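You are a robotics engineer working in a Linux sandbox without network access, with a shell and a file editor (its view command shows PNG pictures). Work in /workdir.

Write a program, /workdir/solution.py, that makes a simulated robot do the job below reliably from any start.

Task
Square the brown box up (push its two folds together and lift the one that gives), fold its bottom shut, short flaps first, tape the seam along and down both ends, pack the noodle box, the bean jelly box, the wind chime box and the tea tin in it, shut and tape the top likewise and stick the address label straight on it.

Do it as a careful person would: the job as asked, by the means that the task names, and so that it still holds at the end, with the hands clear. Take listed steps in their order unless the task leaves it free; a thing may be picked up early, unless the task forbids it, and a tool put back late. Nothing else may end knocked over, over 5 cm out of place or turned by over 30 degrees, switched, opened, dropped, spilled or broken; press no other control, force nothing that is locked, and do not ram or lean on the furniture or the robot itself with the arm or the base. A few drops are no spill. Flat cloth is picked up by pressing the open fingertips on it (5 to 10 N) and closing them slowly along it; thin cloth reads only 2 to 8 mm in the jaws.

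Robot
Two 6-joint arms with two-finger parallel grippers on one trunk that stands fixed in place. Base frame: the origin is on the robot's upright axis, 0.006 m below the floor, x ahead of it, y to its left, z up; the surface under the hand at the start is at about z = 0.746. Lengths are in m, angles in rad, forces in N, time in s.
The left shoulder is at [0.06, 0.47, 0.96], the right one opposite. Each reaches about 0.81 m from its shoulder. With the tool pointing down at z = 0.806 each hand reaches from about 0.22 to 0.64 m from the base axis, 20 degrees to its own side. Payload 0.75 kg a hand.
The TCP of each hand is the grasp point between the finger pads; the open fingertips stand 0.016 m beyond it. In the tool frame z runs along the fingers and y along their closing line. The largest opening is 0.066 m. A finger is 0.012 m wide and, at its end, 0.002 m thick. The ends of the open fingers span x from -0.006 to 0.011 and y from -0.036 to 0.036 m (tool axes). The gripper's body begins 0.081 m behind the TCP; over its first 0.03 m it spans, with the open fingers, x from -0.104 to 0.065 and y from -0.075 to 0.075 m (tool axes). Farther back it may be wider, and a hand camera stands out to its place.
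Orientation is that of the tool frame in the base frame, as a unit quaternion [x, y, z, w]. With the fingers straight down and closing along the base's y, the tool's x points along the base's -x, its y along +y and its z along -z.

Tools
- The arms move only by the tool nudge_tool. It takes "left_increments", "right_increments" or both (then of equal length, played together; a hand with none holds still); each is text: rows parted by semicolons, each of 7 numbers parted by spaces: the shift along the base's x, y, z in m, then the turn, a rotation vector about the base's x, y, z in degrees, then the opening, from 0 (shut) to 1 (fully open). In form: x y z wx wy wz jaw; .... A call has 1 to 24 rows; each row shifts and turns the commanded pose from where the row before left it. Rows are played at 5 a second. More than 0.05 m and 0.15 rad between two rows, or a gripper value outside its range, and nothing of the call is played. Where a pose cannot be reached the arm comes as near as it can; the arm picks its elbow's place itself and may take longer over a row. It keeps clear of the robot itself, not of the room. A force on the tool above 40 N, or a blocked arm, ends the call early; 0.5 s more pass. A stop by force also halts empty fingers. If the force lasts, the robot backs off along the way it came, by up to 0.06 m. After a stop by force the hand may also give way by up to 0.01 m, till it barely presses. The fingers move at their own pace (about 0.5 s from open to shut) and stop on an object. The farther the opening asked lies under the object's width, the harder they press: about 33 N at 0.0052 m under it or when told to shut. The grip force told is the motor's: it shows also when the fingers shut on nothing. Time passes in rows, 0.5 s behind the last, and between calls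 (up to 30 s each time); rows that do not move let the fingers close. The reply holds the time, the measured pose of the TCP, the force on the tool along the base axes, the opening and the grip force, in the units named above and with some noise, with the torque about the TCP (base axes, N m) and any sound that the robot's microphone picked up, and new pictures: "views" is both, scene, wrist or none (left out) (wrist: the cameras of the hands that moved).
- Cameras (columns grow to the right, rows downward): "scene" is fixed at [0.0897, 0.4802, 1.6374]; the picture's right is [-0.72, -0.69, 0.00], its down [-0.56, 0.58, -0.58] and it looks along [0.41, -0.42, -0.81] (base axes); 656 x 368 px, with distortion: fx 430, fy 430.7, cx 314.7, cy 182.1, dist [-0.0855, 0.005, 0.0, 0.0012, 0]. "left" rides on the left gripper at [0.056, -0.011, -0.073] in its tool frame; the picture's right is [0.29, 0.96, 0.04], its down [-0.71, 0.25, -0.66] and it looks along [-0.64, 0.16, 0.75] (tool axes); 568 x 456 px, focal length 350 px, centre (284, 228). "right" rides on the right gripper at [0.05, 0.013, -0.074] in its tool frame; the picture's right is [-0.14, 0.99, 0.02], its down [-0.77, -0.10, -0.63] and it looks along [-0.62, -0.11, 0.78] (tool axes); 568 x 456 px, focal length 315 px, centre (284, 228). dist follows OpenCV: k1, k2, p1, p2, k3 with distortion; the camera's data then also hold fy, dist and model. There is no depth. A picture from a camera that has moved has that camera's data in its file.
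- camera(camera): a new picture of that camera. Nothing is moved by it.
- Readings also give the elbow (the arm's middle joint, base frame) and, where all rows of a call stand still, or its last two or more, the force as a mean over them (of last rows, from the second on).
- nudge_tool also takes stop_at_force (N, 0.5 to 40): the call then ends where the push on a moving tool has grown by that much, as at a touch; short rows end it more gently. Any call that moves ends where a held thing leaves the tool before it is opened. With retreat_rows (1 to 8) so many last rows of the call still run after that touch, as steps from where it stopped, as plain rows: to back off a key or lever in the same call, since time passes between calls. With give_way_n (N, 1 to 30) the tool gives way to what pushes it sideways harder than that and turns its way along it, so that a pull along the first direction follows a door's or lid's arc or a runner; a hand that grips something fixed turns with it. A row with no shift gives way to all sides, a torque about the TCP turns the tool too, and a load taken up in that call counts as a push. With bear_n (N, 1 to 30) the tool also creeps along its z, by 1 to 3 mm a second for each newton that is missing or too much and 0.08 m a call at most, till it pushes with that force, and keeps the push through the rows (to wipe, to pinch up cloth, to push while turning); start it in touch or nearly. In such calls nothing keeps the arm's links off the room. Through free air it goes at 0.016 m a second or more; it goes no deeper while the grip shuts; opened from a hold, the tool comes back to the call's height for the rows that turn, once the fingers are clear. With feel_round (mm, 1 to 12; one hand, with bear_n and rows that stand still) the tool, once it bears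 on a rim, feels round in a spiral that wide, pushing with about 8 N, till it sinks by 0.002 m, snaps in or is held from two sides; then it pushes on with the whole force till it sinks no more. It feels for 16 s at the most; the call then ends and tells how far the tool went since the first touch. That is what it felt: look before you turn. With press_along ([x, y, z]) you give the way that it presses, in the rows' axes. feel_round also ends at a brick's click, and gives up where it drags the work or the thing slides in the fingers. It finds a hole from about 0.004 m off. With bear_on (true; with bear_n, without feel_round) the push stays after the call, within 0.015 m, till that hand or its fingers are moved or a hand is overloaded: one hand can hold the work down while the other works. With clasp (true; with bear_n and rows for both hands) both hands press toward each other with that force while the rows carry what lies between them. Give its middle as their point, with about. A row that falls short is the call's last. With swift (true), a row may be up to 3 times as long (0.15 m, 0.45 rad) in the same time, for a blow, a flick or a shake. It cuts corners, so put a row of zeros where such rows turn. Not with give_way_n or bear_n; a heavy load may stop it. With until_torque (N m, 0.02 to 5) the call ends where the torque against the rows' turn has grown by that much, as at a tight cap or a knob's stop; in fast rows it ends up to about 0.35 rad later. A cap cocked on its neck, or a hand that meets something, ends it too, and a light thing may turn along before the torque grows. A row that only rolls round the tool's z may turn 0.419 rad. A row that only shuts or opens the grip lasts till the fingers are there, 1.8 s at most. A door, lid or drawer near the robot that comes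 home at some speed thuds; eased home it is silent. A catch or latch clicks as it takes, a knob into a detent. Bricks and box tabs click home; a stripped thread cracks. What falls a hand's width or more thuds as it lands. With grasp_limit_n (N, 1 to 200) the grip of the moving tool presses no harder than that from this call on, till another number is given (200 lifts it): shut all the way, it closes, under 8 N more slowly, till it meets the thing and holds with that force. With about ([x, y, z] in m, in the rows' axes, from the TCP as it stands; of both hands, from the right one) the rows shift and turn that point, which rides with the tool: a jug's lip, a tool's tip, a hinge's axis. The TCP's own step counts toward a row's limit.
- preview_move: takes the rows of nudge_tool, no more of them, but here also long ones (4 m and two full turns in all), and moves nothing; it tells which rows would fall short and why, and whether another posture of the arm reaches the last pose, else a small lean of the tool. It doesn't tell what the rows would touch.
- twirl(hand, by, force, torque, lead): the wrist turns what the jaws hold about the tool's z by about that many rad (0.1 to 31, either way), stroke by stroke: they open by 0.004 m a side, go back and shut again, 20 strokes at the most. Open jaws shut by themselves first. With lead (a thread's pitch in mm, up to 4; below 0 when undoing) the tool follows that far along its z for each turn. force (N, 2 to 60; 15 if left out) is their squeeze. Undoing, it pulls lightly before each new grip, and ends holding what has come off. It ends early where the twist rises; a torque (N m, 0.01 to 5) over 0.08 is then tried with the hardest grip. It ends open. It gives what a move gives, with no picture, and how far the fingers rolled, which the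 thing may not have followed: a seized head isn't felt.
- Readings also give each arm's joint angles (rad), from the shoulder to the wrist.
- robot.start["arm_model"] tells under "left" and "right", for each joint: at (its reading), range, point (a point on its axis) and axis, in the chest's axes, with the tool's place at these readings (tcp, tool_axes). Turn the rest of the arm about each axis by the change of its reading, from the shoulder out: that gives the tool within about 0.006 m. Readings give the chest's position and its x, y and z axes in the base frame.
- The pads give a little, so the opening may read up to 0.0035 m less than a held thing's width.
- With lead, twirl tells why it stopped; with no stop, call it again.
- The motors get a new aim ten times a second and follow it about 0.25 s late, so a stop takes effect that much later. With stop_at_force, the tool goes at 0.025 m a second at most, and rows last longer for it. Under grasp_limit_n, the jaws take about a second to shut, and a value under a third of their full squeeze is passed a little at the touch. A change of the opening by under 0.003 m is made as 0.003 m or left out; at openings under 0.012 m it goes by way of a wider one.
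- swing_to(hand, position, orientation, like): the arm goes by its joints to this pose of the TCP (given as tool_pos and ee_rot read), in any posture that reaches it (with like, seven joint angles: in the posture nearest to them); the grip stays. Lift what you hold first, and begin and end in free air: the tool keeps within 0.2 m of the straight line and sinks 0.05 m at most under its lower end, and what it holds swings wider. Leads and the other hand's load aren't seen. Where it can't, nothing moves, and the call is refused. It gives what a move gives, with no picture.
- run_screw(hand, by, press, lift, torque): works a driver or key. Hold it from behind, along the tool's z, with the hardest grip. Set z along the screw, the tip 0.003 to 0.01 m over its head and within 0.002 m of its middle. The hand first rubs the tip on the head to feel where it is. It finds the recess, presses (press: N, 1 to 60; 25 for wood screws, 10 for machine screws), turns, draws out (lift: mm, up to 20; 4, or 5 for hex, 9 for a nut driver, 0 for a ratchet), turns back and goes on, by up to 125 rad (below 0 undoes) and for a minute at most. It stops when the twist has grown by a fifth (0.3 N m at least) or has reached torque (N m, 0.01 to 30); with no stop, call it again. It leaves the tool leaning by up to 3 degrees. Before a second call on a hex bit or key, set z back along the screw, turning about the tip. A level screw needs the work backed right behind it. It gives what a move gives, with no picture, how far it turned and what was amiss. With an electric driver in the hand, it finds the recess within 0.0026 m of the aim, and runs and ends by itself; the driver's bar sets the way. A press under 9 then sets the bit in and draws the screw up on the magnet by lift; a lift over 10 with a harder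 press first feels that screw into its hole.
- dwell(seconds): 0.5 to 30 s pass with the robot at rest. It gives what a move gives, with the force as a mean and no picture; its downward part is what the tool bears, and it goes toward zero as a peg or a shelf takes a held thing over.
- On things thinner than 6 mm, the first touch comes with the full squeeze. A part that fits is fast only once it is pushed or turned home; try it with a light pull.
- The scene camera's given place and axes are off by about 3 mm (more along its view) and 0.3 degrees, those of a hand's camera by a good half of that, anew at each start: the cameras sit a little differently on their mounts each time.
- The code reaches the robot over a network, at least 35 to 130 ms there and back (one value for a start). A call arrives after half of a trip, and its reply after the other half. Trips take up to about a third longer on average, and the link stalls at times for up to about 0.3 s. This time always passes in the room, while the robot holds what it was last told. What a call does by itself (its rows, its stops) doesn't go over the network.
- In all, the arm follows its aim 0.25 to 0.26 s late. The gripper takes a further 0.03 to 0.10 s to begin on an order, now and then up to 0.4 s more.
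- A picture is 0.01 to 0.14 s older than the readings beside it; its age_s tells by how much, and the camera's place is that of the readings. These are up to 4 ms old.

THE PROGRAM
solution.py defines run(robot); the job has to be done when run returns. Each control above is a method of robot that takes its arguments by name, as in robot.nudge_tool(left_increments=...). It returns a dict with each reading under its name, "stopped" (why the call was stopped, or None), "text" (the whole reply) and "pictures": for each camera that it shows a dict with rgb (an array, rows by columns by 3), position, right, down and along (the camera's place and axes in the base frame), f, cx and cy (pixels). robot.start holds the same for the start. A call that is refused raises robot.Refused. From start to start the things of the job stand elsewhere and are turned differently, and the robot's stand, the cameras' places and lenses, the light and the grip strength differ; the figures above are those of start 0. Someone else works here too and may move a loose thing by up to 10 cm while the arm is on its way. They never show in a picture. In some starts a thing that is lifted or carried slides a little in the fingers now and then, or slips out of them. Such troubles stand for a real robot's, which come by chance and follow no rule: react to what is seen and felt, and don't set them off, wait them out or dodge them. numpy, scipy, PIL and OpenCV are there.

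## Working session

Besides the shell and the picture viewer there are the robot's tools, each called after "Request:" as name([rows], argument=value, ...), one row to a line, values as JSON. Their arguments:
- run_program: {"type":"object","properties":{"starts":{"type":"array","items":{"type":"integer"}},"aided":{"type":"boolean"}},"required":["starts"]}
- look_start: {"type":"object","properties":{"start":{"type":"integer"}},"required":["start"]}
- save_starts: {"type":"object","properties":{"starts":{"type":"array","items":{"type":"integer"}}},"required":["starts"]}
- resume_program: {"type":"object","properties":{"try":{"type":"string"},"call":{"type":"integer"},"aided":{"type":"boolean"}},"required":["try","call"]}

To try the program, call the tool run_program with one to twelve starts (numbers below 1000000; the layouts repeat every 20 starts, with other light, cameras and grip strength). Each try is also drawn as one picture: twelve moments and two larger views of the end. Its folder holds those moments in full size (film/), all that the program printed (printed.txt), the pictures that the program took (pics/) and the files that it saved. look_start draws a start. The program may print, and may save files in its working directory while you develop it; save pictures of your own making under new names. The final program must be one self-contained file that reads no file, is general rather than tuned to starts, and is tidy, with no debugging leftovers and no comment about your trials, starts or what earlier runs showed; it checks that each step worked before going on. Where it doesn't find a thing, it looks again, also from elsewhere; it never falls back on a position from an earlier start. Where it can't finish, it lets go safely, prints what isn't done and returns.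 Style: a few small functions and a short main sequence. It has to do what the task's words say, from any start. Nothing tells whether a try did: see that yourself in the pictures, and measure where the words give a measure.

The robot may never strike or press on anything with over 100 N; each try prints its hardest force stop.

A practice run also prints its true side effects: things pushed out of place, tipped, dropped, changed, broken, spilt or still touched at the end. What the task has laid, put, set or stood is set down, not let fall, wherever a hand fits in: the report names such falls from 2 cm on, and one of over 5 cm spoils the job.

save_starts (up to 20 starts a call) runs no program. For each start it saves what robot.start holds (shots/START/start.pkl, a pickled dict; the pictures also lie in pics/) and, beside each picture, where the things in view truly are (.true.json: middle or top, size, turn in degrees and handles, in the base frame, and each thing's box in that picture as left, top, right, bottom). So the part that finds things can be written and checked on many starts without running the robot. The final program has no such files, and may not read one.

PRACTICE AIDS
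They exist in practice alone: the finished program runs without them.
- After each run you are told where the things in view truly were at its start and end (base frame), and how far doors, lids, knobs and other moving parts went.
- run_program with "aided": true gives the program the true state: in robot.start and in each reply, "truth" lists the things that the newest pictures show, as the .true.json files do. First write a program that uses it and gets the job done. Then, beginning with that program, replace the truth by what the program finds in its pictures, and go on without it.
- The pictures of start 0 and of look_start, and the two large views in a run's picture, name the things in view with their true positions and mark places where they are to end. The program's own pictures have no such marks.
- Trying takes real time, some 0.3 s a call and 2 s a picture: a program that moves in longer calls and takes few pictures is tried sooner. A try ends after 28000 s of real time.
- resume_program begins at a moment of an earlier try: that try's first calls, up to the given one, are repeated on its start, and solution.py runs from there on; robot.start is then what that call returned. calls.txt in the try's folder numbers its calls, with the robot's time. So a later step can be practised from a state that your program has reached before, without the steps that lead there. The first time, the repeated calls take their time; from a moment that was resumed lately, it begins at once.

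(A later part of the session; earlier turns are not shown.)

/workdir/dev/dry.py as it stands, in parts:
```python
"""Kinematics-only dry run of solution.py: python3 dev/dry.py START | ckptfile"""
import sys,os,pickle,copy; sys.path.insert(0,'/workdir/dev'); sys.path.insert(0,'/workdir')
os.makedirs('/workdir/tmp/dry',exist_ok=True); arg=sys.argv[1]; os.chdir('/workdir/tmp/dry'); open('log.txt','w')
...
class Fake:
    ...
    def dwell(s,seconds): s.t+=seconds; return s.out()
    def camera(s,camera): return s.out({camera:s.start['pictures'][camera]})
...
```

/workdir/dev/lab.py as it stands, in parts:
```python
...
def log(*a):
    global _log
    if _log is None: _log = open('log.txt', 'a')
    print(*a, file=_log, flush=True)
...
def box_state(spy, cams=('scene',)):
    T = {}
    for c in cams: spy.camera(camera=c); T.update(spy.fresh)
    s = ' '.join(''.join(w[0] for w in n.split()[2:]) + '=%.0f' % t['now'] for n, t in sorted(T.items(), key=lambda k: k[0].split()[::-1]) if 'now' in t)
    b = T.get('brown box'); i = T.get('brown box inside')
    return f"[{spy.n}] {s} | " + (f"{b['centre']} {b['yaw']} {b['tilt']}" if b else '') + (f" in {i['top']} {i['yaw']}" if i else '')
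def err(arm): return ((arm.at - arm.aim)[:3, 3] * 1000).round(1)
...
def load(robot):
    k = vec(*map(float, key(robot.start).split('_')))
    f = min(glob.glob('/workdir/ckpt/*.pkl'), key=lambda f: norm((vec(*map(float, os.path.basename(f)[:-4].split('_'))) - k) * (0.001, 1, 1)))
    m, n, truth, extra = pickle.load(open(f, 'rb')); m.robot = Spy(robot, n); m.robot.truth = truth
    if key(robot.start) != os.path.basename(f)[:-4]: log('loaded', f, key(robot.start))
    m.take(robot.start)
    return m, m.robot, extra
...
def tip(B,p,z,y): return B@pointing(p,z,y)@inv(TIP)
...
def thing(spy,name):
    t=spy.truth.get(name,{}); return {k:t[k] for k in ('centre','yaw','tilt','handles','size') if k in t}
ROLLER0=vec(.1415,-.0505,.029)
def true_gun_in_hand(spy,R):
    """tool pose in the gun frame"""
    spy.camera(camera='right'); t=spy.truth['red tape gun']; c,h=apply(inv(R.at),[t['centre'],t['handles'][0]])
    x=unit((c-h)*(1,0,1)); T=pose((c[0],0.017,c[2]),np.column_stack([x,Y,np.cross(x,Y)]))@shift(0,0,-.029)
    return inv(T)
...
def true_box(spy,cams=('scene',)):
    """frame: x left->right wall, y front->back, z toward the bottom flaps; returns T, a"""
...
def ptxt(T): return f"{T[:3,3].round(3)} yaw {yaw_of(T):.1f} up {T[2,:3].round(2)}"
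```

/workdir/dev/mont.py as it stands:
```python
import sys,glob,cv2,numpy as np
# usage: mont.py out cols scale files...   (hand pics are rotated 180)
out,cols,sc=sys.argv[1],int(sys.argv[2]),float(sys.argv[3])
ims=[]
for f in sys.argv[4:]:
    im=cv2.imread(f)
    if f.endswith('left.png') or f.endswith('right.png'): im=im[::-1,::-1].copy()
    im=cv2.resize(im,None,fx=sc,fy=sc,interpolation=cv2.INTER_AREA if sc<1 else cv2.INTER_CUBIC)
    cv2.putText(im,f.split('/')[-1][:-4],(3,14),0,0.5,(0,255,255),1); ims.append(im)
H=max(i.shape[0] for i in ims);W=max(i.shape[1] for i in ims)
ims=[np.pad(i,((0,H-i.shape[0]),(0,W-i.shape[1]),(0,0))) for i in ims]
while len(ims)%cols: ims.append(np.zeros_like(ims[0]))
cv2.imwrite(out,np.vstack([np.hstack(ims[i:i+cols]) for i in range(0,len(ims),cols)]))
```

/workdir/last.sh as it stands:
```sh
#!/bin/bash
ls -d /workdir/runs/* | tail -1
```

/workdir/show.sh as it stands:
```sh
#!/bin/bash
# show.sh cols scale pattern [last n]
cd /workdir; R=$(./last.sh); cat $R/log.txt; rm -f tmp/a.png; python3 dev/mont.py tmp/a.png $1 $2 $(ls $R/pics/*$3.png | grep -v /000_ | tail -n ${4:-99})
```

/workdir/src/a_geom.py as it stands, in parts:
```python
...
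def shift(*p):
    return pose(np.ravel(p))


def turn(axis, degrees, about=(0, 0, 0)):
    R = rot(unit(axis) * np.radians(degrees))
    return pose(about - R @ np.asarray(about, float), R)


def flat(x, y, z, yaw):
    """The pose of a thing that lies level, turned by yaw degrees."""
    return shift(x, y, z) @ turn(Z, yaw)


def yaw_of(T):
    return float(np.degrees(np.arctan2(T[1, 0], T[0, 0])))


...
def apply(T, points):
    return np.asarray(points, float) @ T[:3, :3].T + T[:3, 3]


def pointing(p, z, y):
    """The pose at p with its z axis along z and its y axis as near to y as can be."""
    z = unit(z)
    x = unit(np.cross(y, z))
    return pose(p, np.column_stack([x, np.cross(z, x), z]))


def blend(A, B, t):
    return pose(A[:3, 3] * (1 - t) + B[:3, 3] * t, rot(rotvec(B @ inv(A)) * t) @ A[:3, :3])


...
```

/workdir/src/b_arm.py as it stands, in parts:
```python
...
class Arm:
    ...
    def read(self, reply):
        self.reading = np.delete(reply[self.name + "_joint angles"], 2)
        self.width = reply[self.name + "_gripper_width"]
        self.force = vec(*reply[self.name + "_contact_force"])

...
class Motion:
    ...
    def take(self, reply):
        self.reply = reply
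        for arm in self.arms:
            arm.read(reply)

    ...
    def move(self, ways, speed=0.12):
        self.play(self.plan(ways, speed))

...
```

View /workdir/tmp/a.png

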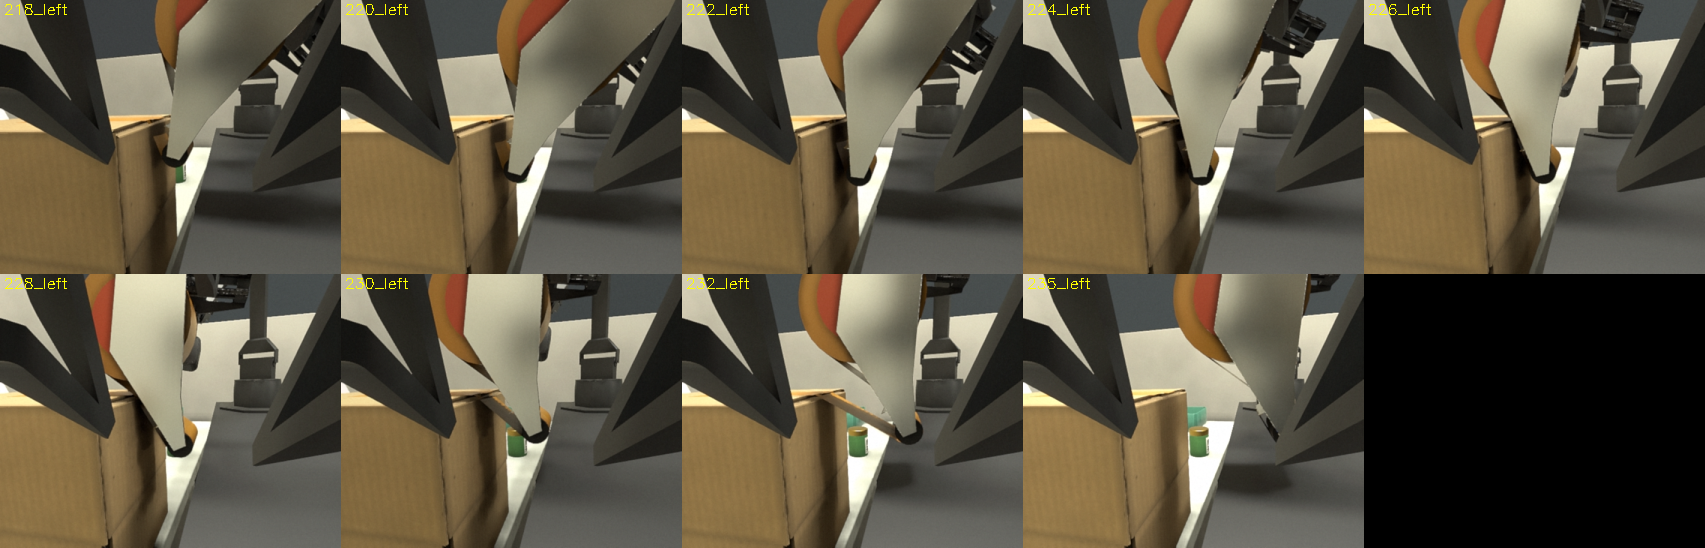

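```bash
cd /workdir; cat > solution.py <<'E'
import sys; sys.path.insert(0,'/workdir/dev')
from lab import *
@guard
def run(robot):
    m,spy,e=load(robot); L,R=m.arms; S=e['S']; GRIP=e['GRIP']
    def gun(y,z,lean): return S@pointing((0,y,.0545+z),X,Y)@turn(Z,lean)@shift(-ROLLER0)@GRIP
    def rep(s,cams=('scene',)):
        st=box_state(spy,cams); t=thing(spy,'red tape gun'); c,h=apply(GRIP@inv(R.at),[t['centre'],t['handles'][0]])
        log(s,st[:6],st.split('|')[1][:30],'roller',(apply(inv(S)@R.at@inv(GRIP),ROLLER0)*1000-(0,0,54.5)).round(),R.force,m.reply['right_torque'],'twist %.1f'%(np.degrees(np.arctan2(*(c-h)[1::-1]))-10.3),R.width,((R.q-R.goal)*1000).round())
    def go(*w): m.go(R,*w,speed=.03)
    for y in (.132,.128,.125,.122,.119,.116,.112,.108):
        go(gun(y,-.05,6),gun(y,-.02,6),gun(y,-.05,6)); rep(y)
    go(gun(.14,-.05,6),gun(.14,.025,6),gun(.10,.025,6)); rep('up')
    for z in (.016,.013,.011,.009,.007,.005,.002,-.002):
        go(gun(.1,z,6),gun(.06,z,6)); rep(z); go(gun(.06,.025,6),gun(.1,.025,6))
    spy.camera(camera='left')
E
python3 dev/dry.py tape0
```

```text
dry ok t=73
```

Request:
resume_program(try="038_start7", call=150, aided=true)

```text
start 7: the program ran to its end; ended at 310 s after 44 calls; force stops 0; side effects: gift box front bottom is still touched; gift gun is still touched; picture: runs/042_start7/film.png
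truly, at the start (base frame, m): brown box middle [0.408, 0.0, 0.734], turned -92.0 degrees; noodle box middle [0.359, 0.19, 0.747], turned -71.0 degrees; brown box inside top [0.363, 0.002, 0.815], turned -92.0 degrees; bean jelly box middle [0.491, 0.348, 0.746], turned 104.0 degrees; wind chime box middle [0.297, 0.438, 0.758], turned -158.0 degrees; tea tin middle [0.269, -0.338, 0.766], turned -99.0 degrees; address label middle [0.567, 0.223, 0.807], turned -92.0 degrees; brown box back wall middle [0.401, -0.16, 0.743], turned to 178.0 degrees (shut 90.0, open 0.0); brown box back top flap middle [0.493, -0.164, 0.743], turned to 0.0 degrees (shut 90.0, open 0.0); brown box back bottom flap middle [0.31, -0.156, 0.743], turned to 0.0 degrees (shut 90.0, open 0.0); brown box left wall middle [0.409, 0.035, 0.74], turned to 2.0 degrees (shut 90.0, open 0.0); brown box front top flap middle [0.499, -0.004, 0.734], turned to 0.0 degrees (shut 90.0, open 0.0); brown box front bottom flap middle [0.317, 0.003, 0.734], turned to 0.0 degrees (shut 90.0, open 0.0); brown box left top flap middle [0.497, 0.031, 0.74], turned to 0.0 degrees (shut 90.0, open 0.0); brown box left bottom flap middle [0.322, 0.038, 0.74], turned to 0.0 degrees (shut 90.0, open 0.0); red tape gun middle [0.432, -0.417, 0.761], turned -4.0 degrees
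truly, at the end (base frame, m): brown box middle [0.336, 0.075, 0.863], turned -178.0 degrees; noodle box middle [0.36, 0.189, 0.747], turned -71.0 degrees; brown box inside top [0.338, -0.006, 0.908], turned -178.0 degrees; bean jelly box middle [0.491, 0.348, 0.746], turned 104.0 degrees; wind chime box middle [0.297, 0.438, 0.758], turned -158.0 degrees; tea tin middle [0.269, -0.338, 0.766], turned -99.0 degrees; address label middle [0.567, 0.223, 0.807], turned -92.0 degrees; brown box right bottom flap middle [0.259, -0.01, 0.909], turned to 91.4 degrees (shut 90.0, open 0.0); red tape gun middle [0.47, -0.006, 1.094], turned 5.0 degrees; brown box right wall middle [0.218, -0.01, 0.863], turned to 87.6 degrees (shut 90.0, open 0.0); brown box back bottom flap middle [0.333, -0.048, 0.914], turned to 90.3 degrees (shut 90.0, open 0.0); brown box front bottom flap middle [0.337, 0.035, 0.914], turned to 90.3 degrees (shut 90.0, open 0.0); brown box back wall middle [0.334, -0.088, 0.863], turned to 92.4 degrees (shut 90.0, open 0.0); brown box right top flap middle [0.218, -0.01, 0.776], turned to 0.0 degrees (shut 90.0, open 0.0); brown box left bottom flap middle [0.411, -0.003, 0.909], turned to 91.8 degrees (shut 90.0, open 0.0); brown box left wall middle [0.452, -0.003, 0.863], turned to 87.6 degrees (shut 90.0, open 0.0)
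truly, parts that move: brown box back wall turns from 90 (shut) to 0 (open) degrees: 178 at the start, 92.4 to 178 on the way, 92.4 at the end; brown box back top flap turns from 90 (shut) to 0 (open) degrees: 0 at the start, 0 to 0 on the way, 0 at the end; brown box back bottom flap turns from 90 (shut) to 0 (open) degrees: 0 at the start, 0 to 90.3 on the way, 90.3 at the end; brown box left wall turns from 90 (shut) to 0 (open) degrees: 2 at the start, 2 to 87.6 on the way, 87.6 at the end; brown box front top flap turns from 90 (shut) to 0 (open) degrees: 0 at the start, 0 to 0 on the way, 0 at the end; brown box front bottom flap turns from 90 (shut) to 0 (open) degrees: 0 at the start, 0 to 90.3 on the way, 90.3 at the end; brown box left top flap turns from 90 (shut) to 0 (open) degrees: 0 at the start, 0 to 0 on the way, 0 at the end; brown box left bottom flap turns from 90 (shut) to 0 (open) degrees: 0 at the start, 0 to 91.8 on the way, 91.8 at the end
```

```bash
cd /workdir && ./show.sh 2 1 "" 2
```

```text
loaded /workdir/ckpt/232.9_1.1663_1.5237.pkl 232.9_1.1665_1.5236
0.132 [152]   [0.336, 0.075, 0.863] -178.0  roller [ -1. 133. -41.] [2.  1.8 1.5] [-0.28, 0.05, -0.2] twist 0.8 0.0218 [  2. -16.  -3.  -7.  -4.   6.]
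0.128 [154]   [0.336, 0.075, 0.863] -178.0  roller [ -2. 129. -42.] [2.7 1.9 1.4] [-0.36, 0.04, -0.24] twist 0.6 0.0218 [  3. -16.   6.   9.  -4.  -9.]
0.125 [156]   [0.336, 0.075, 0.863] -178.0  roller [  1. 129. -43.] [1.3 1.1 0.4] [-0.33, -0.13, -0.3] twist 0.3 0.0218 [ -2. -17.   7.   4.  -5. -16.]
0.122 [158]   [0.336, 0.075, 0.863] -178.0  roller [  2. 128. -42.] [2.9 1.8 1.7] [-0.32, -0.19, -0.34] twist 0.5 0.0218 [ -5. -16.   0.  -1.  -2. -15.]
0.119 [160]   [0.336, 0.075, 0.863] -178.0  roller [  1. 128. -41.] [4.  3.6 0.8] [-0.32, -0.39, -0.32] twist 0.5 0.0218 [ -4. -12.  -8.  -4.  -3. -23.]
0.116 [162]   [0.336, 0.075, 0.863] -178.0  roller [  2. 127. -41.] [5.1 0.8 1.8] [-0.37, -0.46, -0.31] twist 0.9 0.0218 [ -7. -11. -10.  -4.  -4. -22.]
  # 163 nudge_tool ['heard: rip']
0.112 [164]   [0.336, 0.075, 0.863] -178.0  roller [  4. 126. -42.] [4.7 0.4 1.3] [-0.35, -0.52, -0.33] twist 1.2 0.0218 [-12. -13.  -4.   2.  -5. -33.]
  # 165 nudge_tool ['heard: rip, rip']
0.108 [166]   [0.336, 0.075, 0.863] -178.0  roller [  4. 125. -40.] [5.9 0.6 2.5] [-0.37, -0.59, -0.32] twist 1.2 0.0218 [-13. -16.  -6.  -0.  -8. -40.]
up [169]   [0.336, 0.075, 0.863] -178.0  roller [  0. 100.  24.] [18.  10.8 -5.3] [-0.1, 0.07, 0.31] twist 1.6 0.0218 [-1. -1.  6.  6. -2. -8.]
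0.016 [171]   [0.336, 0.075, 0.863] -178.0  roller [-0. 60. 15.] [16.8 10.7 -6. ] [-0.06, 0.05, 0.36] twist 1.0 0.0218 [ 3. -0. -1. -2. -7.  4.]
0.013 [174]   [0.336, 0.075, 0.863] -178.0  roller [ 1. 63. 14.] [16.6  9.5 -6.3] [-0.03, 0.08, 0.35] twist 1.1 0.0218 [-3.  1. -8. -6.  1.  2.]
0.011 [177]   [0.336, 0.075, 0.863] -178.0  roller [ 0. 61. 14.] [16.5  9.2 -4.7] [-0.01, 0.05, 0.33] twist 1.2 0.0218 [-3. -3. -2. -1.  5.  2.]
0.009 [180]   [0.336, 0.075, 0.863] -178.0  roller [ 1. 62. 14.] [16.8  9.1 -4.8] [-0.03, 0.04, 0.33] twist 1.1 0.0218 [ -3. -11.   2.   2.  -0.  -3.]
  # 182 nudge_tool ['heard: snap, rip']
0.007 [183]   [0.336, 0.075, 0.863] -178.0  roller [ 0. 62. 13.] [15.2  9.8 -4.4] [-0.01, 0.05, 0.29] twist 0.7 0.0218 [ -3. -11.   0.   3.   0.  -5.]
0.005 [186]   [0.336, 0.075, 0.863] -178.0  roller [ 0. 63. 12.] [16.1  9.7 -4. ] [-0.06, 0.04, 0.29] twist 0.8 0.0218 [ -3. -12.  -3.   2.  -3.   0.]
0.002 [189]   [0.336, 0.075, 0.863] -178.0  roller [ 0. 63. 13.] [15.3  8.9 -2.1] [-0.01, 0.05, 0.31] twist 0.4 0.0218 [ -4. -16.  -6.  -2.   4.   1.]
  # 191 nudge_tool ['heard: rip']
-0.002 [192]   [0.336, 0.075, 0.863] -178.0  roller [-0. 65. 14.] [14.8  8.9  0.2] [0.0, 0.01, 0.28] twist 0.8 0.0218 [ -6. -21. -10.   0.   4.   3.]
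```

```bash
cd /workdir; python3 - <<'E'
s=open('solution.py').read()
s=s[:s.index("    for y in (.132")]+'''    for y in (.115,.105,.095,.088,.081,.074,.067,.06,.05,.04,.14):
        go(gun(y,-.05,0)); rep(y)
'''
s=s.replace("R.width,","R.width,err(L),")
open('solution.py','w').write(s)
E
```

```text
(no output)
```

Request:
resume_program(try="038_start7", call=150, aided=true)

```text
start 7: the program ran to its end; ended at 249 s after 22 calls; force stops 0; side effects: gift box back bottom is still touched; gift box front bottom is still touched; gift gun is still touched; picture: runs/043_start7/film.png
truly, at the start (base frame, m): brown box middle [0.408, 0.0, 0.734], turned -92.0 degrees; noodle box middle [0.359, 0.19, 0.747], turned -71.0 degrees; brown box inside top [0.363, 0.002, 0.815], turned -92.0 degrees; bean jelly box middle [0.491, 0.348, 0.746], turned 104.0 degrees; wind chime box middle [0.297, 0.438, 0.758], turned -158.0 degrees; tea tin middle [0.269, -0.338, 0.766], turned -99.0 degrees; address label middle [0.567, 0.223, 0.807], turned -92.0 degrees; brown box back wall middle [0.401, -0.16, 0.743], turned to 178.0 degrees (shut 90.0, open 0.0); brown box back top flap middle [0.493, -0.164, 0.743], turned to 0.0 degrees (shut 90.0, open 0.0); brown box back bottom flap middle [0.31, -0.156, 0.743], turned to 0.0 degrees (shut 90.0, open 0.0); brown box left wall middle [0.409, 0.035, 0.74], turned to 2.0 degrees (shut 90.0, open 0.0); brown box front top flap middle [0.499, -0.004, 0.734], turned to 0.0 degrees (shut 90.0, open 0.0); brown box front bottom flap middle [0.317, 0.003, 0.734], turned to 0.0 degrees (shut 90.0, open 0.0); brown box left top flap middle [0.497, 0.031, 0.74], turned to 0.0 degrees (shut 90.0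, open 0.0); brown box left bottom flap middle [0.322, 0.038, 0.74], turned to 0.0 degrees (shut 90.0, open 0.0); red tape gun middle [0.432, -0.417, 0.761], turned -4.0 degrees
truly, at the end (base frame, m): brown box middle [0.334, 0.075, 0.863], turned -178.0 degrees; noodle box middle [0.36, 0.189, 0.747], turned -71.0 degrees; brown box inside top [0.337, -0.007, 0.908], turned -178.0 degrees; bean jelly box middle [0.491, 0.348, 0.746], turned 104.0 degrees; wind chime box middle [0.297, 0.438, 0.758], turned -158.0 degrees; tea tin middle [0.269, -0.338, 0.766], turned -99.0 degrees; address label middle [0.567, 0.223, 0.807], turned -92.0 degrees; brown box right bottom flap middle [0.258, -0.011, 0.909], turned to 91.4 degrees (shut 90.0, open 0.0); red tape gun middle [0.527, -0.004, 1.005], turned -27.0 degrees; brown box right wall middle [0.217, -0.011, 0.863], turned to 87.6 degrees (shut 90.0, open 0.0); brown box back bottom flap middle [0.332, -0.048, 0.915], turned to 88.8 degrees (shut 90.0, open 0.0); brown box front bottom flap middle [0.336, 0.035, 0.914], turned to 90.3 degrees (shut 90.0, open 0.0); brown box back wall middle [0.334, -0.089, 0.863], turned to 92.4 degrees (shut 90.0, open 0.0); brown box right top flap middle [0.217, -0.011, 0.776], turned to 0.0 degrees (shut 90.0, open 0.0); brown box left bottom flap middle [0.41, -0.002, 0.909], turned to 91.8 degrees (shut 90.0, open 0.0); brown box left wall middle [0.451, -0.003, 0.863], turned to 87.6 degrees (shut 90.0, open 0.0)
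truly, parts that move: brown box back wall turns from 90 (shut) to 0 (open) degrees: 178 at the start, 92.4 to 178 on the way, 92.4 at the end; brown box back top flap turns from 90 (shut) to 0 (open) degrees: 0 at the start, 0 to 0 on the way, 0 at the end; brown box back bottom flap turns from 90 (shut) to 0 (open) degrees: 0 at the start, 0 to 89.3 on the way, 88.8 at the end; brown box left wall turns from 90 (shut) to 0 (open) degrees: 2 at the start, 2 to 87.6 on the way, 87.6 at the end; brown box front top flap turns from 90 (shut) to 0 (open) degrees: 0 at the start, 0 to 0 on the way, 0 at the end; brown box front bottom flap turns from 90 (shut) to 0 (open) degrees: 0 at the start, 0 to 90.3 on the way, 90.3 at the end; brown box left top flap turns from 90 (shut) to 0 (open) degrees: 0 at the start, 0 to 0 on the way, -0 at the end; brown box left bottom flap turns from 90 (shut) to 0 (open) degrees: 0 at the start, 0 to 91.8 on the way, 91.8 at the end
```

```bash
cd /workdir && ./show.sh 2 1 "" 2
```

```text
loaded /workdir/ckpt/232.9_1.1663_1.5237.pkl 232.9_1.1665_1.5236
0.115 [152]   [0.336, 0.075, 0.863] -178.0  roller [  3. 127. -53.] [22.9 11.8 -9. ] [0.04, -0.7, 0.24] twist 1.3 0.0218 [ 0.3 -2.1 11.2] [ -8.   6.  -7.   1.  -3. -40.]
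0.105 [154]   [0.336, 0.075, 0.863] -178.0  roller [  6. 123. -52.] [23.7  9.7 -8.9] [0.03, -0.72, 0.23] twist 2.6 0.0218 [ 0.3 -2.1 11.2] [-16.   2.  -2.   3.  -4. -56.]
0.095 [156]   [0.336, 0.075, 0.863] -178.0  roller [  6. 114. -51.] [21.8  8.6 -9.7] [0.03, -0.78, 0.2] twist 4.9 0.0226 [ 0.3 -2.1 11.2] [-17.   1.  -4.   5.  -4. -57.]
0.088 [158]   [0.336, 0.075, 0.863] -178.0  roller [  7. 110. -51.] [22.3  9.1 -8.4] [0.08, -0.81, 0.17] twist 5.8 0.0229 [ 0.3 -2.1 11.2] [-19.   3.  -7.   3.  -5. -60.]
0.081 [160]   [0.336, 0.075, 0.863] -178.0  roller [  5. 103. -51.] [22.7 10.  -9.7] [0.01, -0.86, 0.22] twist 8.2 0.0233 [ 0.3 -2.1 11.2] [-17.   5.  -9.   4.  -7. -61.]
0.074 [162]   [0.336, 0.075, 0.863] -178.0  roller [  7.  97. -51.] [23.2  8.5 -9.2] [0.13, -0.93, 0.26] twist 10.2 0.0241 [ 0.3 -2.1 11.2] [-20.   4.  -7.   3.  -6. -63.]
0.067 [164]   [0.335, 0.075, 0.864] -178.0  roller [  7.  92. -50.] [23.5  8.7 -8.5] [0.17, -0.91, 0.21] twist 11.4 0.0241 [-0.6 -3.  11.8] [-24.   2.  -8.   5.  -6. -63.]
0.06 [166]   [0.334, 0.074, 0.865] -178.0  roller [  9.  87. -49.] [23.7  8.5 -8.4] [0.15, -0.96, 0.07] twist 13.1 0.0248 [-1.7 -3.3 11.7] [-29.   1.  -9.   8.  -8. -58.]
0.05 [168]   [0.334, 0.074, 0.865] -178.0  roller [  9.  80. -48.] [26.   7.1 -7.7] [0.15, -1.01, -0.01] twist 14.8 0.0255 [-2.2 -3.5 11.7] [-30.   1. -11.  10. -10. -64.]
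0.04 [170]   [0.333, 0.073, 0.865] -178.0  roller [  9.  73. -48.] [23.9  7.5 -8.4] [0.28, -1.19, -0.03] twist 18.3 0.0266 [-3.2 -3.9 11.7] [-33.  -0. -10.  13. -10. -76.]
0.14 [172]   [0.334, 0.075, 0.863] -178.0  roller [ -0. 140. -45.] [-19.2  -9.9  -3.6] [-0.08, 0.11, -0.35] twist 0.6 0.0218 [-0.8 -2.5 10.7] [-1. -8.  3.  3.  1.  4.]
```

```bash
cd /workdir; cat > dev/layouts.py <<'E'
import json,glob,sys; sys.path.insert(0,'/workdir/dev')
import numpy as np,cv2
def layout(s):
    T={}
    for f in glob.glob(f'/workdir/shots/{s}/pics/*.true.json'):
        for t in json.load(open(f))['things']: T[t['name']]=t
    return T
if __name__=='__main__':
    ims=[]
    for s in range(20):
        im=np.full((200,390,3),255,np.uint8); P=lambda p:np.stack([195-np.asarray(p)[...,1]*280,230-np.asarray(p)[...,0]*280+10],-1).round().astype(np.int32)
        for x in np.arange(.2,.9,.1): cv2.line(im,P((x,-1)),P((x,1)),(225,225,225))
        for y in np.arange(-.6,.7,.1): cv2.line(im,P((0,y)),P((1,y)),(225,225,225) if abs(y)>.01 else (150,150,150))
        T=layout(s)
        for n,t in T.items():
            if 'size' not in t or 'centre' not in t: continue
            a=np.radians(t['yaw']); Rm=np.array([[np.cos(a),-np.sin(a)],[np.sin(a),np.cos(a)]])
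            c=np.array([[-1,-1],[1,-1],[1,1],[-1,1]])*np.array(t['size'][:2])/2
            if n=='brown box': c=np.array([[-.115,-.13],[.275,-.13],[.275,.13],[-.115,.13]])
            if n=='red tape gun':
                cv2.circle(im,P(Rm@(.037,.009)+t['centre'][:2]),15,(0,0,255)); c=np.array([[-.153,-.028],[.15,-.06],[.0,-.006],[-.153,-.006]])
            col={'no':(255,0,0),'be':(0,0,150),'wi':(0,180,200),'te':(0,150,0),'re':(0,0,255),'br':(50,100,160)}.get(n[:2],(0,0,0))
            cv2.polylines(im,[P(c@Rm.T+t['centre'][:2])],True,col)
        cv2.putText(im,str(s),(3,14),0,.5,(0,0,0)); im[-1]=0; im[:,-1]=0; ims.append(im)
    cv2.imwrite('/workdir/tmp/a.png',np.vstack([np.hstack(ims[i:i+4]) for i in range(0,20,4)]))
E
python3 dev/layouts.py
```

```text
(no output)
```

View /workdir/tmp/a.png

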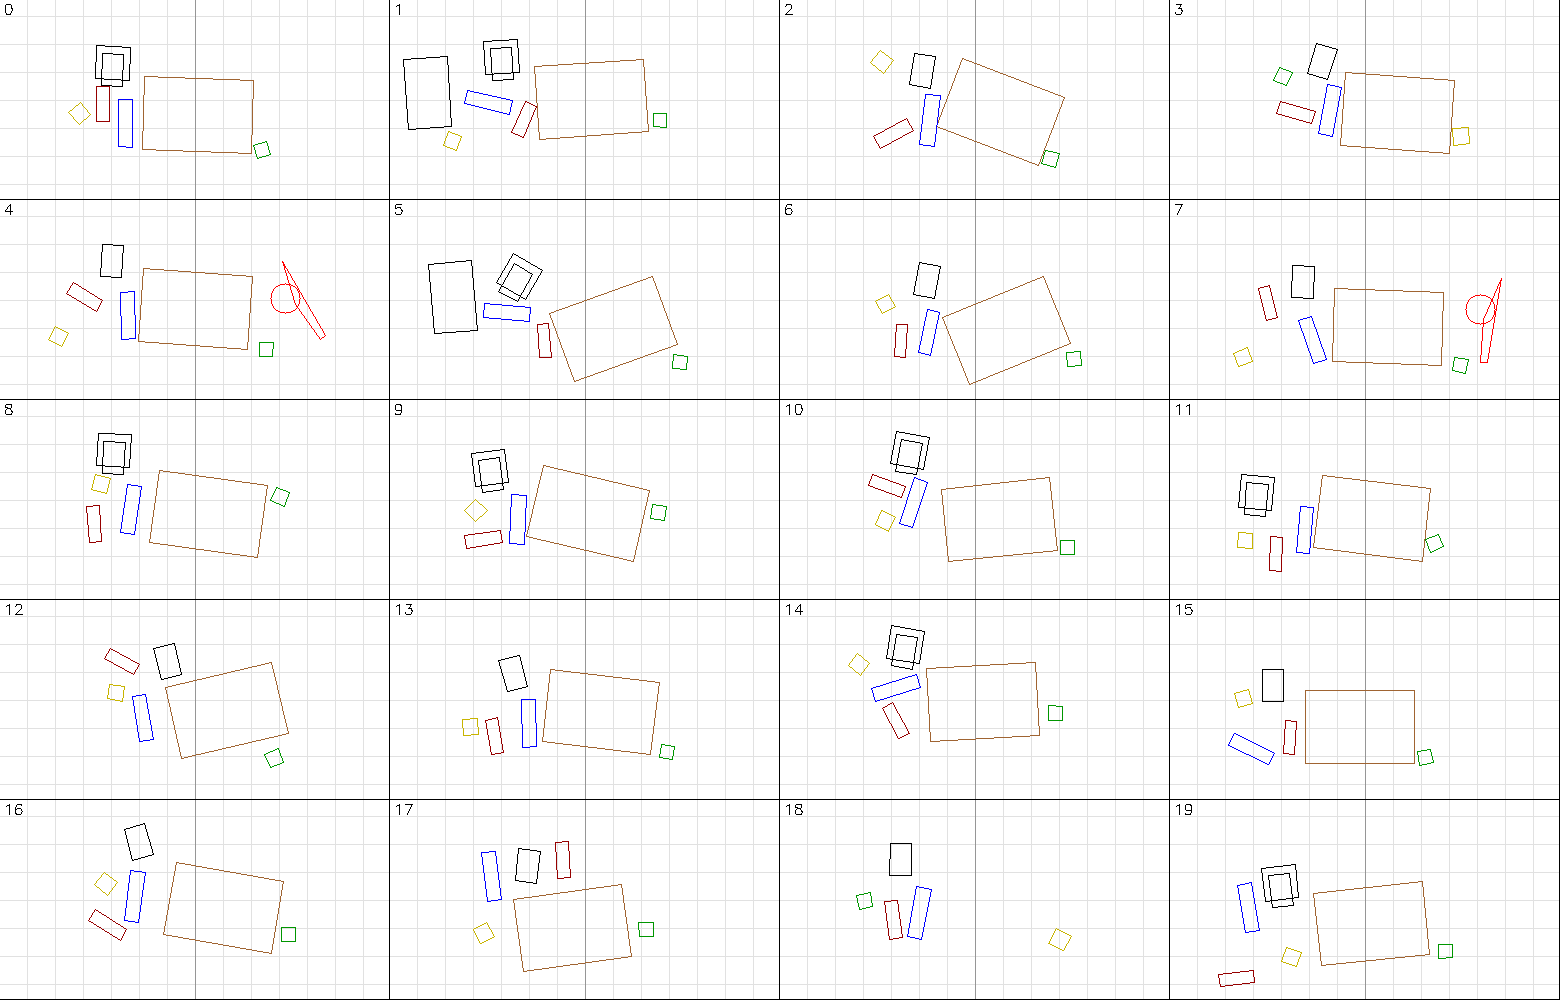

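```bash
cd /workdir
cat > solution.py <<'E'
import sys; sys.path.insert(0,'/workdir/dev')
from lab import *
@guard
def run(robot):
    m,spy,e=load(robot); L,R=m.arms; S=e['S']
    def both(*steps,speed=.08): m.move({a:[s[a] for s in steps] for a in m.arms},speed)
    def rep(s):
        if not DRY: T,a=true_box(spy); log(s,ptxt(T),'%.1f'%a,err(L),err(R))
    def cage(T,gap):
        return {a:tip(T@turn(Z,90-90*a.sign)@shift(.119,-.084,0)@turn(Z,-45),(gap-.033,0,0),(-cos(30),0,-sin(30)),-Y) for a in m.arms}
    both(cage(S@turn(Z,15),.09),cage(S,.06)); both(cage(S,.002),speed=.05); rep('in')
    S2=flat(.42,-.03,S[2,3],-40)
    both(*[cage(blend(S,S2,t),.002) for t in np.linspace(0,1,6)]); rep('turned')
    both(*[cage(blend(S2,S,t),.002) for t in np.linspace(0,1,6)]); rep('back')
    both(cage(S,.06),cage(S@turn(Z,15),.09)); 
    def out(ang,r=.055,z=0): return {a:tip(S,(a.sign*(.115+r*sin(ang)-.006*cos(ang)),0,z+.0465+r*cos(ang)+.003*sin(ang)),(0,0,-1),-a.sign*Y) for a in m.arms}
    def one(*steps): m.go(R,*[s[R] for s in steps],speed=.08)
    one(out(90,.08,.11),out(-20,z=.06),out(-20))
    for xs in ((0,15),(30,),(45,60),(75,90),(105,),(120,)):
        one(*[out(x) for x in xs]); log(xs,box_state(spy),err(R))
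    m.take(spy.dwell(seconds=2))
    one(*[out(x) for x in (90,60,30,0)]); log(box_state(spy))
    m.take(spy.dwell(seconds=30)); log(box_state(spy))
    def flap(ang,r=.06,t=50,half=.115,h=.0465): return {a:tip(S,(a.sign*(half-r*sin(ang)+.006*cos(ang)),0,h+r*cos(ang)+.006*sin(ang)),(-a.sign*sin(t),0,-cos(t)),-a.sign*Y) for a in m.arms}
    one(flap(-20,.12,20),flap(-55,.12,40),flap(-85,.11,50),flap(-85,.065))
    for xs in ((-60,),(-45,-30),(-15,0),(30,60,75,90,105)):
        one(*[flap(x) for x in xs]); log(xs,box_state(spy),err(R))
    m.take(spy.dwell(seconds=3)); one(flap(70),flap(40),flap(0)); log(box_state(spy))
E
python3 dev/dry.py stand
```

```text
  File "/workdir/src/b_arm.py", line 153, in plan
    q = arm.ik(blend(*leg, (k + 1) / parts), paths[arm][-1])
  File "/workdir/src/b_arm.py", line 78, in ik
    raise Trouble(f"the {self.name} hand cannot reach {T[:3, 3].round(3)}")
lab.Trouble: the left hand cannot reach [0.501 0.102 0.874]

 t=0
```

Request:
resume_program(try="027_start7", call=70, aided=true)

```text
start 7: the program ran to its end; ended at 101 s after 0 calls; force stops 0; side effects: none; picture: runs/044_start7/film.png
truly, at the start (base frame, m): brown box middle [0.408, 0.0, 0.734], turned -92.0 degrees; noodle box middle [0.359, 0.19, 0.747], turned -71.0 degrees; brown box inside top [0.363, 0.002, 0.815], turned -92.0 degrees; bean jelly box middle [0.491, 0.348, 0.746], turned 104.0 degrees; wind chime box middle [0.297, 0.438, 0.758], turned -158.0 degrees; tea tin middle [0.269, -0.338, 0.766], turned -99.0 degrees; address label middle [0.567, 0.223, 0.807], turned -92.0 degrees; brown box back wall middle [0.401, -0.16, 0.743], turned to 178.0 degrees (shut 90.0, open 0.0); brown box back top flap middle [0.493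, -0.164, 0.743], turned to 0.0 degrees (shut 90.0, open 0.0); brown box back bottom flap middle [0.31, -0.156, 0.743], turned to 0.0 degrees (shut 90.0, open 0.0); brown box left wall middle [0.409, 0.035, 0.74], turned to 2.0 degrees (shut 90.0, open 0.0); brown box front top flap middle [0.499, -0.004, 0.734], turned to 0.0 degrees (shut 90.0, open 0.0); brown box front bottom flap middle [0.317, 0.003, 0.734], turned to 0.0 degrees (shut 90.0, open 0.0); brown box left top flap middle [0.497, 0.031, 0.74], turned to 0.0 degrees (shut 90.0, open 0.0); brown box left bottom flap middle [0.322, 0.038, 0.74], turned to 0.0 degrees (shut 90.0, open 0.0); red tape gun middle [0.432, -0.417, 0.761], turned -4.0 degrees
truly, at the end (base frame, m): brown box middle [0.303, -0.041, 0.863], turned -91.0 degrees; noodle box middle [0.36, 0.189, 0.747], turned -71.0 degrees; brown box inside top [0.385, -0.043, 0.908], turned -91.0 degrees; bean jelly box middle [0.491, 0.348, 0.746], turned 104.0 degrees; wind chime box middle [0.297, 0.438, 0.758], turned -158.0 degrees; tea tin middle [0.269, -0.338, 0.766], turned -99.0 degrees; address label middle [0.567, 0.223, 0.807], turned -92.0 degrees; brown box left wall middle [0.388, 0.075, 0.863], turned to 91.0 degrees (shut 90.0, open 0.0); brown box right wall middle [0.382, -0.158, 0.863], turned to 91.0 degrees (shut 90.0, open 0.0); brown box left top flap middle [0.388, 0.075, 0.776], turned to -0.0 degrees (shut 90.0, open 0.0); brown box right top flap middle [0.382, -0.158, 0.776], turned to 0.0 degrees (shut 90.0, open 0.0); brown box right bottom flap middle [0.382, -0.158, 0.951], turned to 0.5 degrees (shut 90.0, open 0.0); brown box left bottom flap middle [0.388, 0.075, 0.951], turned to -0.0 degrees (shut 90.0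, open 0.0); brown box back wall middle [0.467, -0.042, 0.863], turned to 89.0 degrees (shut 90.0, open 0.0); brown box back top flap middle [0.467, -0.042, 0.772], turned to 0.1 degrees (shut 90.0, open 0.0); brown box back bottom flap middle [0.467, -0.042, 0.955], turned to 0.1 degrees (shut 90.0, open 0.0)
truly, parts that move: brown box back wall turns from 90 (shut) to 0 (open) degrees: 178 at the start, 45 to 178 on the way, 89 at the end; brown box back top flap turns from 90 (shut) to 0 (open) degrees: 0 at the start, 0 to 0.1 on the way, 0.1 at the end; brown box back bottom flap turns from 90 (shut) to 0 (open) degrees: 0 at the start, 0 to 0.1 on the way, 0.1 at the end; brown box left wall turns from 90 (shut) to 0 (open) degrees: 2 at the start, 2 to 135 on the way, 91 at the end; brown box front top flap turns from 90 (shut) to 0 (open) degrees: 0 at the start, 0 to 0.2 on the way, 0.1 at the end; brown box front bottom flap turns from 90 (shut) to 0 (open) degrees: 0 at the start, 0 to 0 on the way, 0 at the end; brown box left top flap turns from 90 (shut) to 0 (open) degrees: 0 at the start, 0 to 0 on the way, -0 at the end; brown box left bottom flap turns from 90 (shut) to 0 (open) degrees: 0 at the start, 0 to 0 on the way, -0 at the end
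```

```bash
cd /workdir && ./show.sh 3 .7 "" 9
```

```text
loaded /workdir/ckpt/101.4_1.3962_1.0755.pkl 101.4_1.3965_1.0751
    self.play(self.plan(ways, speed))
              ~~~~~~~~~^^^^^^^^^^^^^
  File "/workdir/src/b_arm.py", line 153, in plan
    q = arm.ik(blend(*leg, (k + 1) / parts), paths[arm][-1])
  File "/workdir/src/b_arm.py", line 78, in ik
    raise Trouble(f"the {self.name} hand cannot reach {T[:3, 3].round(3)}")
lab.Trouble: the left hand cannot reach [0.501 0.102 0.874]
ls: cannot access '/workdir/runs/044_start7/pics/*.png': No such file or directory
Traceback (most recent call last):
  File "/workdir/dev/mont.py", line 10, in <module>
    H=max(i.shape[0] for i in ims);W=max(i.shape[1] for i in ims)
ValueError: max() iterable argument is empty
```

```bash
cd /workdir && python3 - <<'E'
s=open('solution.py').read()
s=s.replace("""        return {a:tip(T@turn(Z,90-90*a.sign)@shift(.119,-.084,0)@turn(Z,-45),(gap-.033,0,0),(-cos(30),0,-sin(30)),-Y) for a in m.arms}""",
"""        b={L:np.interp(yaw_of(T),[-90,-40],[22,45]),R:45}
        return {a:tip(T@turn(Z,90-90*a.sign)@shift(.119-.033*sin(b[a]),-.084+.033*cos(b[a]),0)@turn(Z,-b[a]),(gap,0,0),(-cos(30),0,-sin(30)),-Y) for a in m.arms}""")
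s=s.replace("cage(S@turn(Z,15),.09),","").replace(",cage(S@turn(Z,15),.09)","").replace("cage(S,.06)","cage(S,.04)")
open('solution.py','w').write(s)
E
python3 dev/dry.py stand
```

```text
  File "/workdir/src/b_arm.py", line 160, in move
    self.play(self.plan(ways, speed))
              ~~~~~~~~~^^^^^^^^^^^^^
  File "/workdir/src/b_arm.py", line 155, in plan
    raise Trouble(f"the {arm.name} wrist would flip")
lab.Trouble: the right wrist would flip

 t=0
```

```bash
cd /workdir && sed -i 's/,R:45}/,R:np.interp(yaw_of(T),[-90,-40],[20,55])}/' solution.py && python3 dev/dry.py stand
```

```text
dry ok t=72
```

Request:
resume_program(try="027_start7", call=70, aided=true)

```text
start 7: the program ran to its end; ended at 120 s after 9 calls; force stops 1, the hardest at 40 N; side effects: gift box front bottom is still touched; picture: runs/045_start7/film.png
truly, at the start (base frame, m): brown box middle [0.408, 0.0, 0.734], turned -92.0 degrees; noodle box middle [0.359, 0.19, 0.747], turned -71.0 degrees; brown box inside top [0.363, 0.002, 0.815], turned -92.0 degrees; bean jelly box middle [0.491, 0.348, 0.746], turned 104.0 degrees; wind chime box middle [0.297, 0.438, 0.758], turned -158.0 degrees; tea tin middle [0.269, -0.338, 0.766], turned -99.0 degrees; address label middle [0.567, 0.223, 0.807], turned -92.0 degrees; brown box back wall middle [0.401, -0.16, 0.743], turned to 178.0 degrees (shut 90.0, open 0.0); brown box back top flap middle [0.493, -0.164, 0.743], turned to 0.0 degrees (shut 90.0, open 0.0); brown box back bottom flap middle [0.31, -0.156, 0.743], turned to 0.0 degrees (shut 90.0, open 0.0); brown box left wall middle [0.409, 0.035, 0.74], turned to 2.0 degrees (shut 90.0, open 0.0); brown box front top flap middle [0.499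, -0.004, 0.734], turned to 0.0 degrees (shut 90.0, open 0.0); brown box front bottom flap middle [0.317, 0.003, 0.734], turned to 0.0 degrees (shut 90.0, open 0.0); brown box left top flap middle [0.497, 0.031, 0.74], turned to 0.0 degrees (shut 90.0, open 0.0); brown box left bottom flap middle [0.322, 0.038, 0.74], turned to 0.0 degrees (shut 90.0, open 0.0); red tape gun middle [0.432, -0.417, 0.761], turned -4.0 degrees
truly, at the end (base frame, m): brown box middle [0.362, -0.078, 0.863], turned -49.0 degrees; noodle box middle [0.36, 0.189, 0.747], turned -71.0 degrees; brown box inside top [0.424, -0.025, 0.908], turned -49.0 degrees; bean jelly box middle [0.491, 0.348, 0.746], turned 104.0 degrees; wind chime box middle [0.297, 0.438, 0.758], turned -158.0 degrees; tea tin middle [0.269, -0.338, 0.766], turned -99.0 degrees; address label middle [0.567, 0.223, 0.807], turned -92.0 degrees; brown box front bottom flap middle [0.365, -0.076, 0.955], turned to 5.0 degrees (shut 90.0, open 0.0); brown box left wall middle [0.359, 0.046, 0.863], turned to 74.8 degrees (shut 90.0, open 0.0); brown box back wall middle [0.509, -0.006, 0.863], turned to 105.2 degrees (shut 90.0, open 0.0); brown box right bottom flap middle [0.512, -0.13, 0.951], turned to 0.5 degrees (shut 90.0, open 0.0); brown box left bottom flap middle [0.359, 0.046, 0.951], turned to -0.0 degrees (shut 90.0, open 0.0); brown box back bottom flap middle [0.509, -0.006, 0.955], turned to 0.1 degrees (shut 90.0, open 0.0); brown box left top flap middle [0.359, 0.046, 0.776], turned to -0.0 degrees (shut 90.0, open 0.0); brown box back top flap middle [0.509, -0.006, 0.772], turned to 0.1 degrees (shut 90.0, open 0.0); brown box right wall middle [0.512, -0.13, 0.863], turned to 74.8 degrees (shut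 90.0, open 0.0)
truly, parts that move: brown box back wall turns from 90 (shut) to 0 (open) degrees: 178 at the start, 89 to 178 on the way, 105.2 at the end; brown box back top flap turns from 90 (shut) to 0 (open) degrees: 0 at the start, 0 to 0.1 on the way, 0.1 at the end; brown box back bottom flap turns from 90 (shut) to 0 (open) degrees: 0 at the start, 0 to 0.1 on the way, 0.1 at the end; brown box left wall turns from 90 (shut) to 0 (open) degrees: 2 at the start, 2 to 91 on the way, 74.8 at the end; brown box front top flap turns from 90 (shut) to 0 (open) degrees: 0 at the start, 0 to 0.1 on the way, 0.1 at the end; brown box front bottom flap turns from 90 (shut) to 0 (open) degrees: 0 at the start, 0 to 5 on the way, 5 at the end; brown box left top flap turns from 90 (shut) to 0 (open) degrees: 0 at the start, 0 to 0 on the way, -0 at the end; brown box left bottom flap turns from 90 (shut) to 0 (open) degrees: 0 at the start, 0 to 0 on the way, -0 at the end
```

```bash
cd /workdir && ./show.sh 4 .6 "" 16 | cut -c1-200
```

```text
loaded /workdir/ckpt/101.4_1.3962_1.0755.pkl 101.4_1.3965_1.0751
in [ 0.385 -0.042  0.863] yaw -91.4 up [0. 0. 1.] 90.8 [-1.9  2.4 -4.1] [-1.1 -0.9 -3.5]
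turned [ 0.418 -0.03   0.863] yaw -43.3 up [0. 0. 1.] 74.8 [ 1.3 -0.2 -1.2] [-1.  -0.5 -0.4]
back [ 0.435 -0.042  0.863] yaw -48.7 up [-0.  0.  1.] 74.8 [-1.3 -0.2  1.1] [ 0.8 -1.1 -0.6]
  # 79 nudge_tool ['stopped in row 23 (right hand): the force on the tool passed its limit at 40 N (the readings are from after the stop); the commanded pose is now the measured one']
    ~~~~~~~~~^^^^^^^^^^^^^^^^^^^
  File "/workdir/src/b_arm.py", line 160, in move
    self.play(self.plan(ways, speed))
    ~~~~~~~~~^^^^^^^^^^^^^^^^^^^^^^^^
  File "/workdir/src/b_arm.py", line 143, in play
    raise Trouble(f"a move was cut short: {self.reply['stopped']}")
lab.Trouble: a move was cut short: stopped in row 23 (right hand): the force on the tool passed its limit at 40 N (the readings are from after the stop); the commanded pose is now the measured one
```

View /workdir/tmp/a.png

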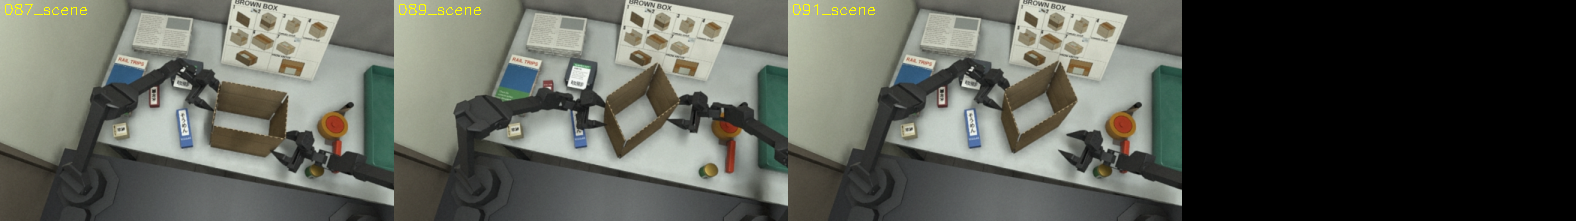

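```bash
cd /workdir && cp solution.py dev/exp_cage.py; python3 - <<'E'
s=open('solution.py').read()
s=s[:s.index("    both(cage(S,.04));")]+s[s.index("    def out(ang"):]
s=s.replace("(0,0,-1),-a.sign*Y)","(-a.sign*sin(15),0,-cos(15)),-a.sign*Y)").replace("z=.06","z=.045").replace("out(90,.08,.11)","out(90,.06,.10)")
open('solution.py','w').write(s)
E
python3 dev/dry.py stand
```

```text
dry ok t=61
```

Request:
resume_program(try="027_start7", call=70, aided=true)

```text
start 7: the program ran to its end; ended at 167 s after 31 calls; force stops 0; side effects: none; picture: runs/046_start7/film.png
truly, at the start (base frame, m): brown box middle [0.408, 0.0, 0.734], turned -92.0 degrees; noodle box middle [0.359, 0.19, 0.747], turned -71.0 degrees; brown box inside top [0.363, 0.002, 0.815], turned -92.0 degrees; bean jelly box middle [0.491, 0.348, 0.746], turned 104.0 degrees; wind chime box middle [0.297, 0.438, 0.758], turned -158.0 degrees; tea tin middle [0.269, -0.338, 0.766], turned -99.0 degrees; address label middle [0.567, 0.223, 0.807], turned -92.0 degrees; brown box back wall middle [0.401, -0.16, 0.743], turned to 178.0 degrees (shut 90.0, open 0.0); brown box back top flap middle [0.493, -0.164, 0.743], turned to 0.0 degrees (shut 90.0, open 0.0); brown box back bottom flap middle [0.31, -0.156, 0.743], turned to 0.0 degrees (shut 90.0, open 0.0); brown box left wall middle [0.409, 0.035, 0.74], turned to 2.0 degrees (shut 90.0, open 0.0); brown box front top flap middle [0.499, -0.004, 0.734], turned to 0.0 degrees (shut 90.0, open 0.0); brown box front bottom flap middle [0.317, 0.003, 0.734], turned to 0.0 degrees (shut 90.0, open 0.0); brown box left top flap middle [0.497, 0.031, 0.74], turned to 0.0 degrees (shut 90.0, open 0.0); brown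 box left bottom flap middle [0.322, 0.038, 0.74], turned to 0.0 degrees (shut 90.0, open 0.0); red tape gun middle [0.432, -0.417, 0.761], turned -4.0 degrees
truly, at the end (base frame, m): brown box middle [0.298, -0.173, 0.863], turned -91.0 degrees; noodle box middle [0.36, 0.189, 0.747], turned -71.0 degrees; brown box inside top [0.38, -0.174, 0.908], turned -91.0 degrees; bean jelly box middle [0.491, 0.348, 0.746], turned 104.0 degrees; wind chime box middle [0.297, 0.438, 0.758], turned -158.0 degrees; tea tin middle [0.269, -0.338, 0.766], turned -99.0 degrees; address label middle [0.567, 0.223, 0.807], turned -92.0 degrees; brown box back bottom flap middle [0.462, -0.181, 0.955], turned to 0.1 degrees (shut 90.0, open 0.0); brown box front bottom flap middle [0.298, -0.173, 0.955], turned to 0.0 degrees (shut 90.0, open 0.0); brown box right bottom flap middle [0.38, -0.267, 0.941], turned to 41.5 degrees (shut 90.0, open 0.0); brown box left bottom flap middle [0.382, -0.06, 0.951], turned to -0.1 degrees (shut 90.0, open 0.0); brown box back wall middle [0.462, -0.181, 0.863], turned to 92.2 degrees (shut 90.0, open 0.0); brown box left wall middle [0.382, -0.06, 0.863], turned to 87.8 degrees (shut 90.0, open 0.0); brown box left top flap middle [0.382, -0.06, 0.776], turned to 0.1 degrees (shut 90.0, open 0.0); label feeder middle [0.593, 0.222, 0.769], turned -92.0 degrees; brown box back top flap middle [0.461, -0.181, 0.772], turned to 0.6 degrees (shut 90.0, open 0.0)
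truly, parts that move: brown box back wall turns from 90 (shut) to 0 (open) degrees: 178 at the start, 89 to 178 on the way, 92.2 at the end; brown box back top flap turns from 90 (shut) to 0 (open) degrees: 0 at the start, 0 to 0.6 on the way, 0.6 at the end; brown box back bottom flap turns from 90 (shut) to 0 (open) degrees: 0 at the start, 0 to 0.1 on the way, 0.1 at the end; brown box left wall turns from 90 (shut) to 0 (open) degrees: 2 at the start, 2 to 91 on the way, 87.8 at the end; brown box front top flap turns from 90 (shut) to 0 (open) degrees: 0 at the start, -0.1 to 0.1 on the way, -0 at the end; brown box front bottom flap turns from 90 (shut) to 0 (open) degrees: 0 at the start, 0 to 0 on the way, 0 at the end; brown box left top flap turns from 90 (shut) to 0 (open) degrees: 0 at the start, 0 to 0.1 on the way, 0.1 at the end; brown box left bottom flap turns from 90 (shut) to 0 (open) degrees: 0 at the start, -0.1 to 0 on the way, -0.1 at the end
```

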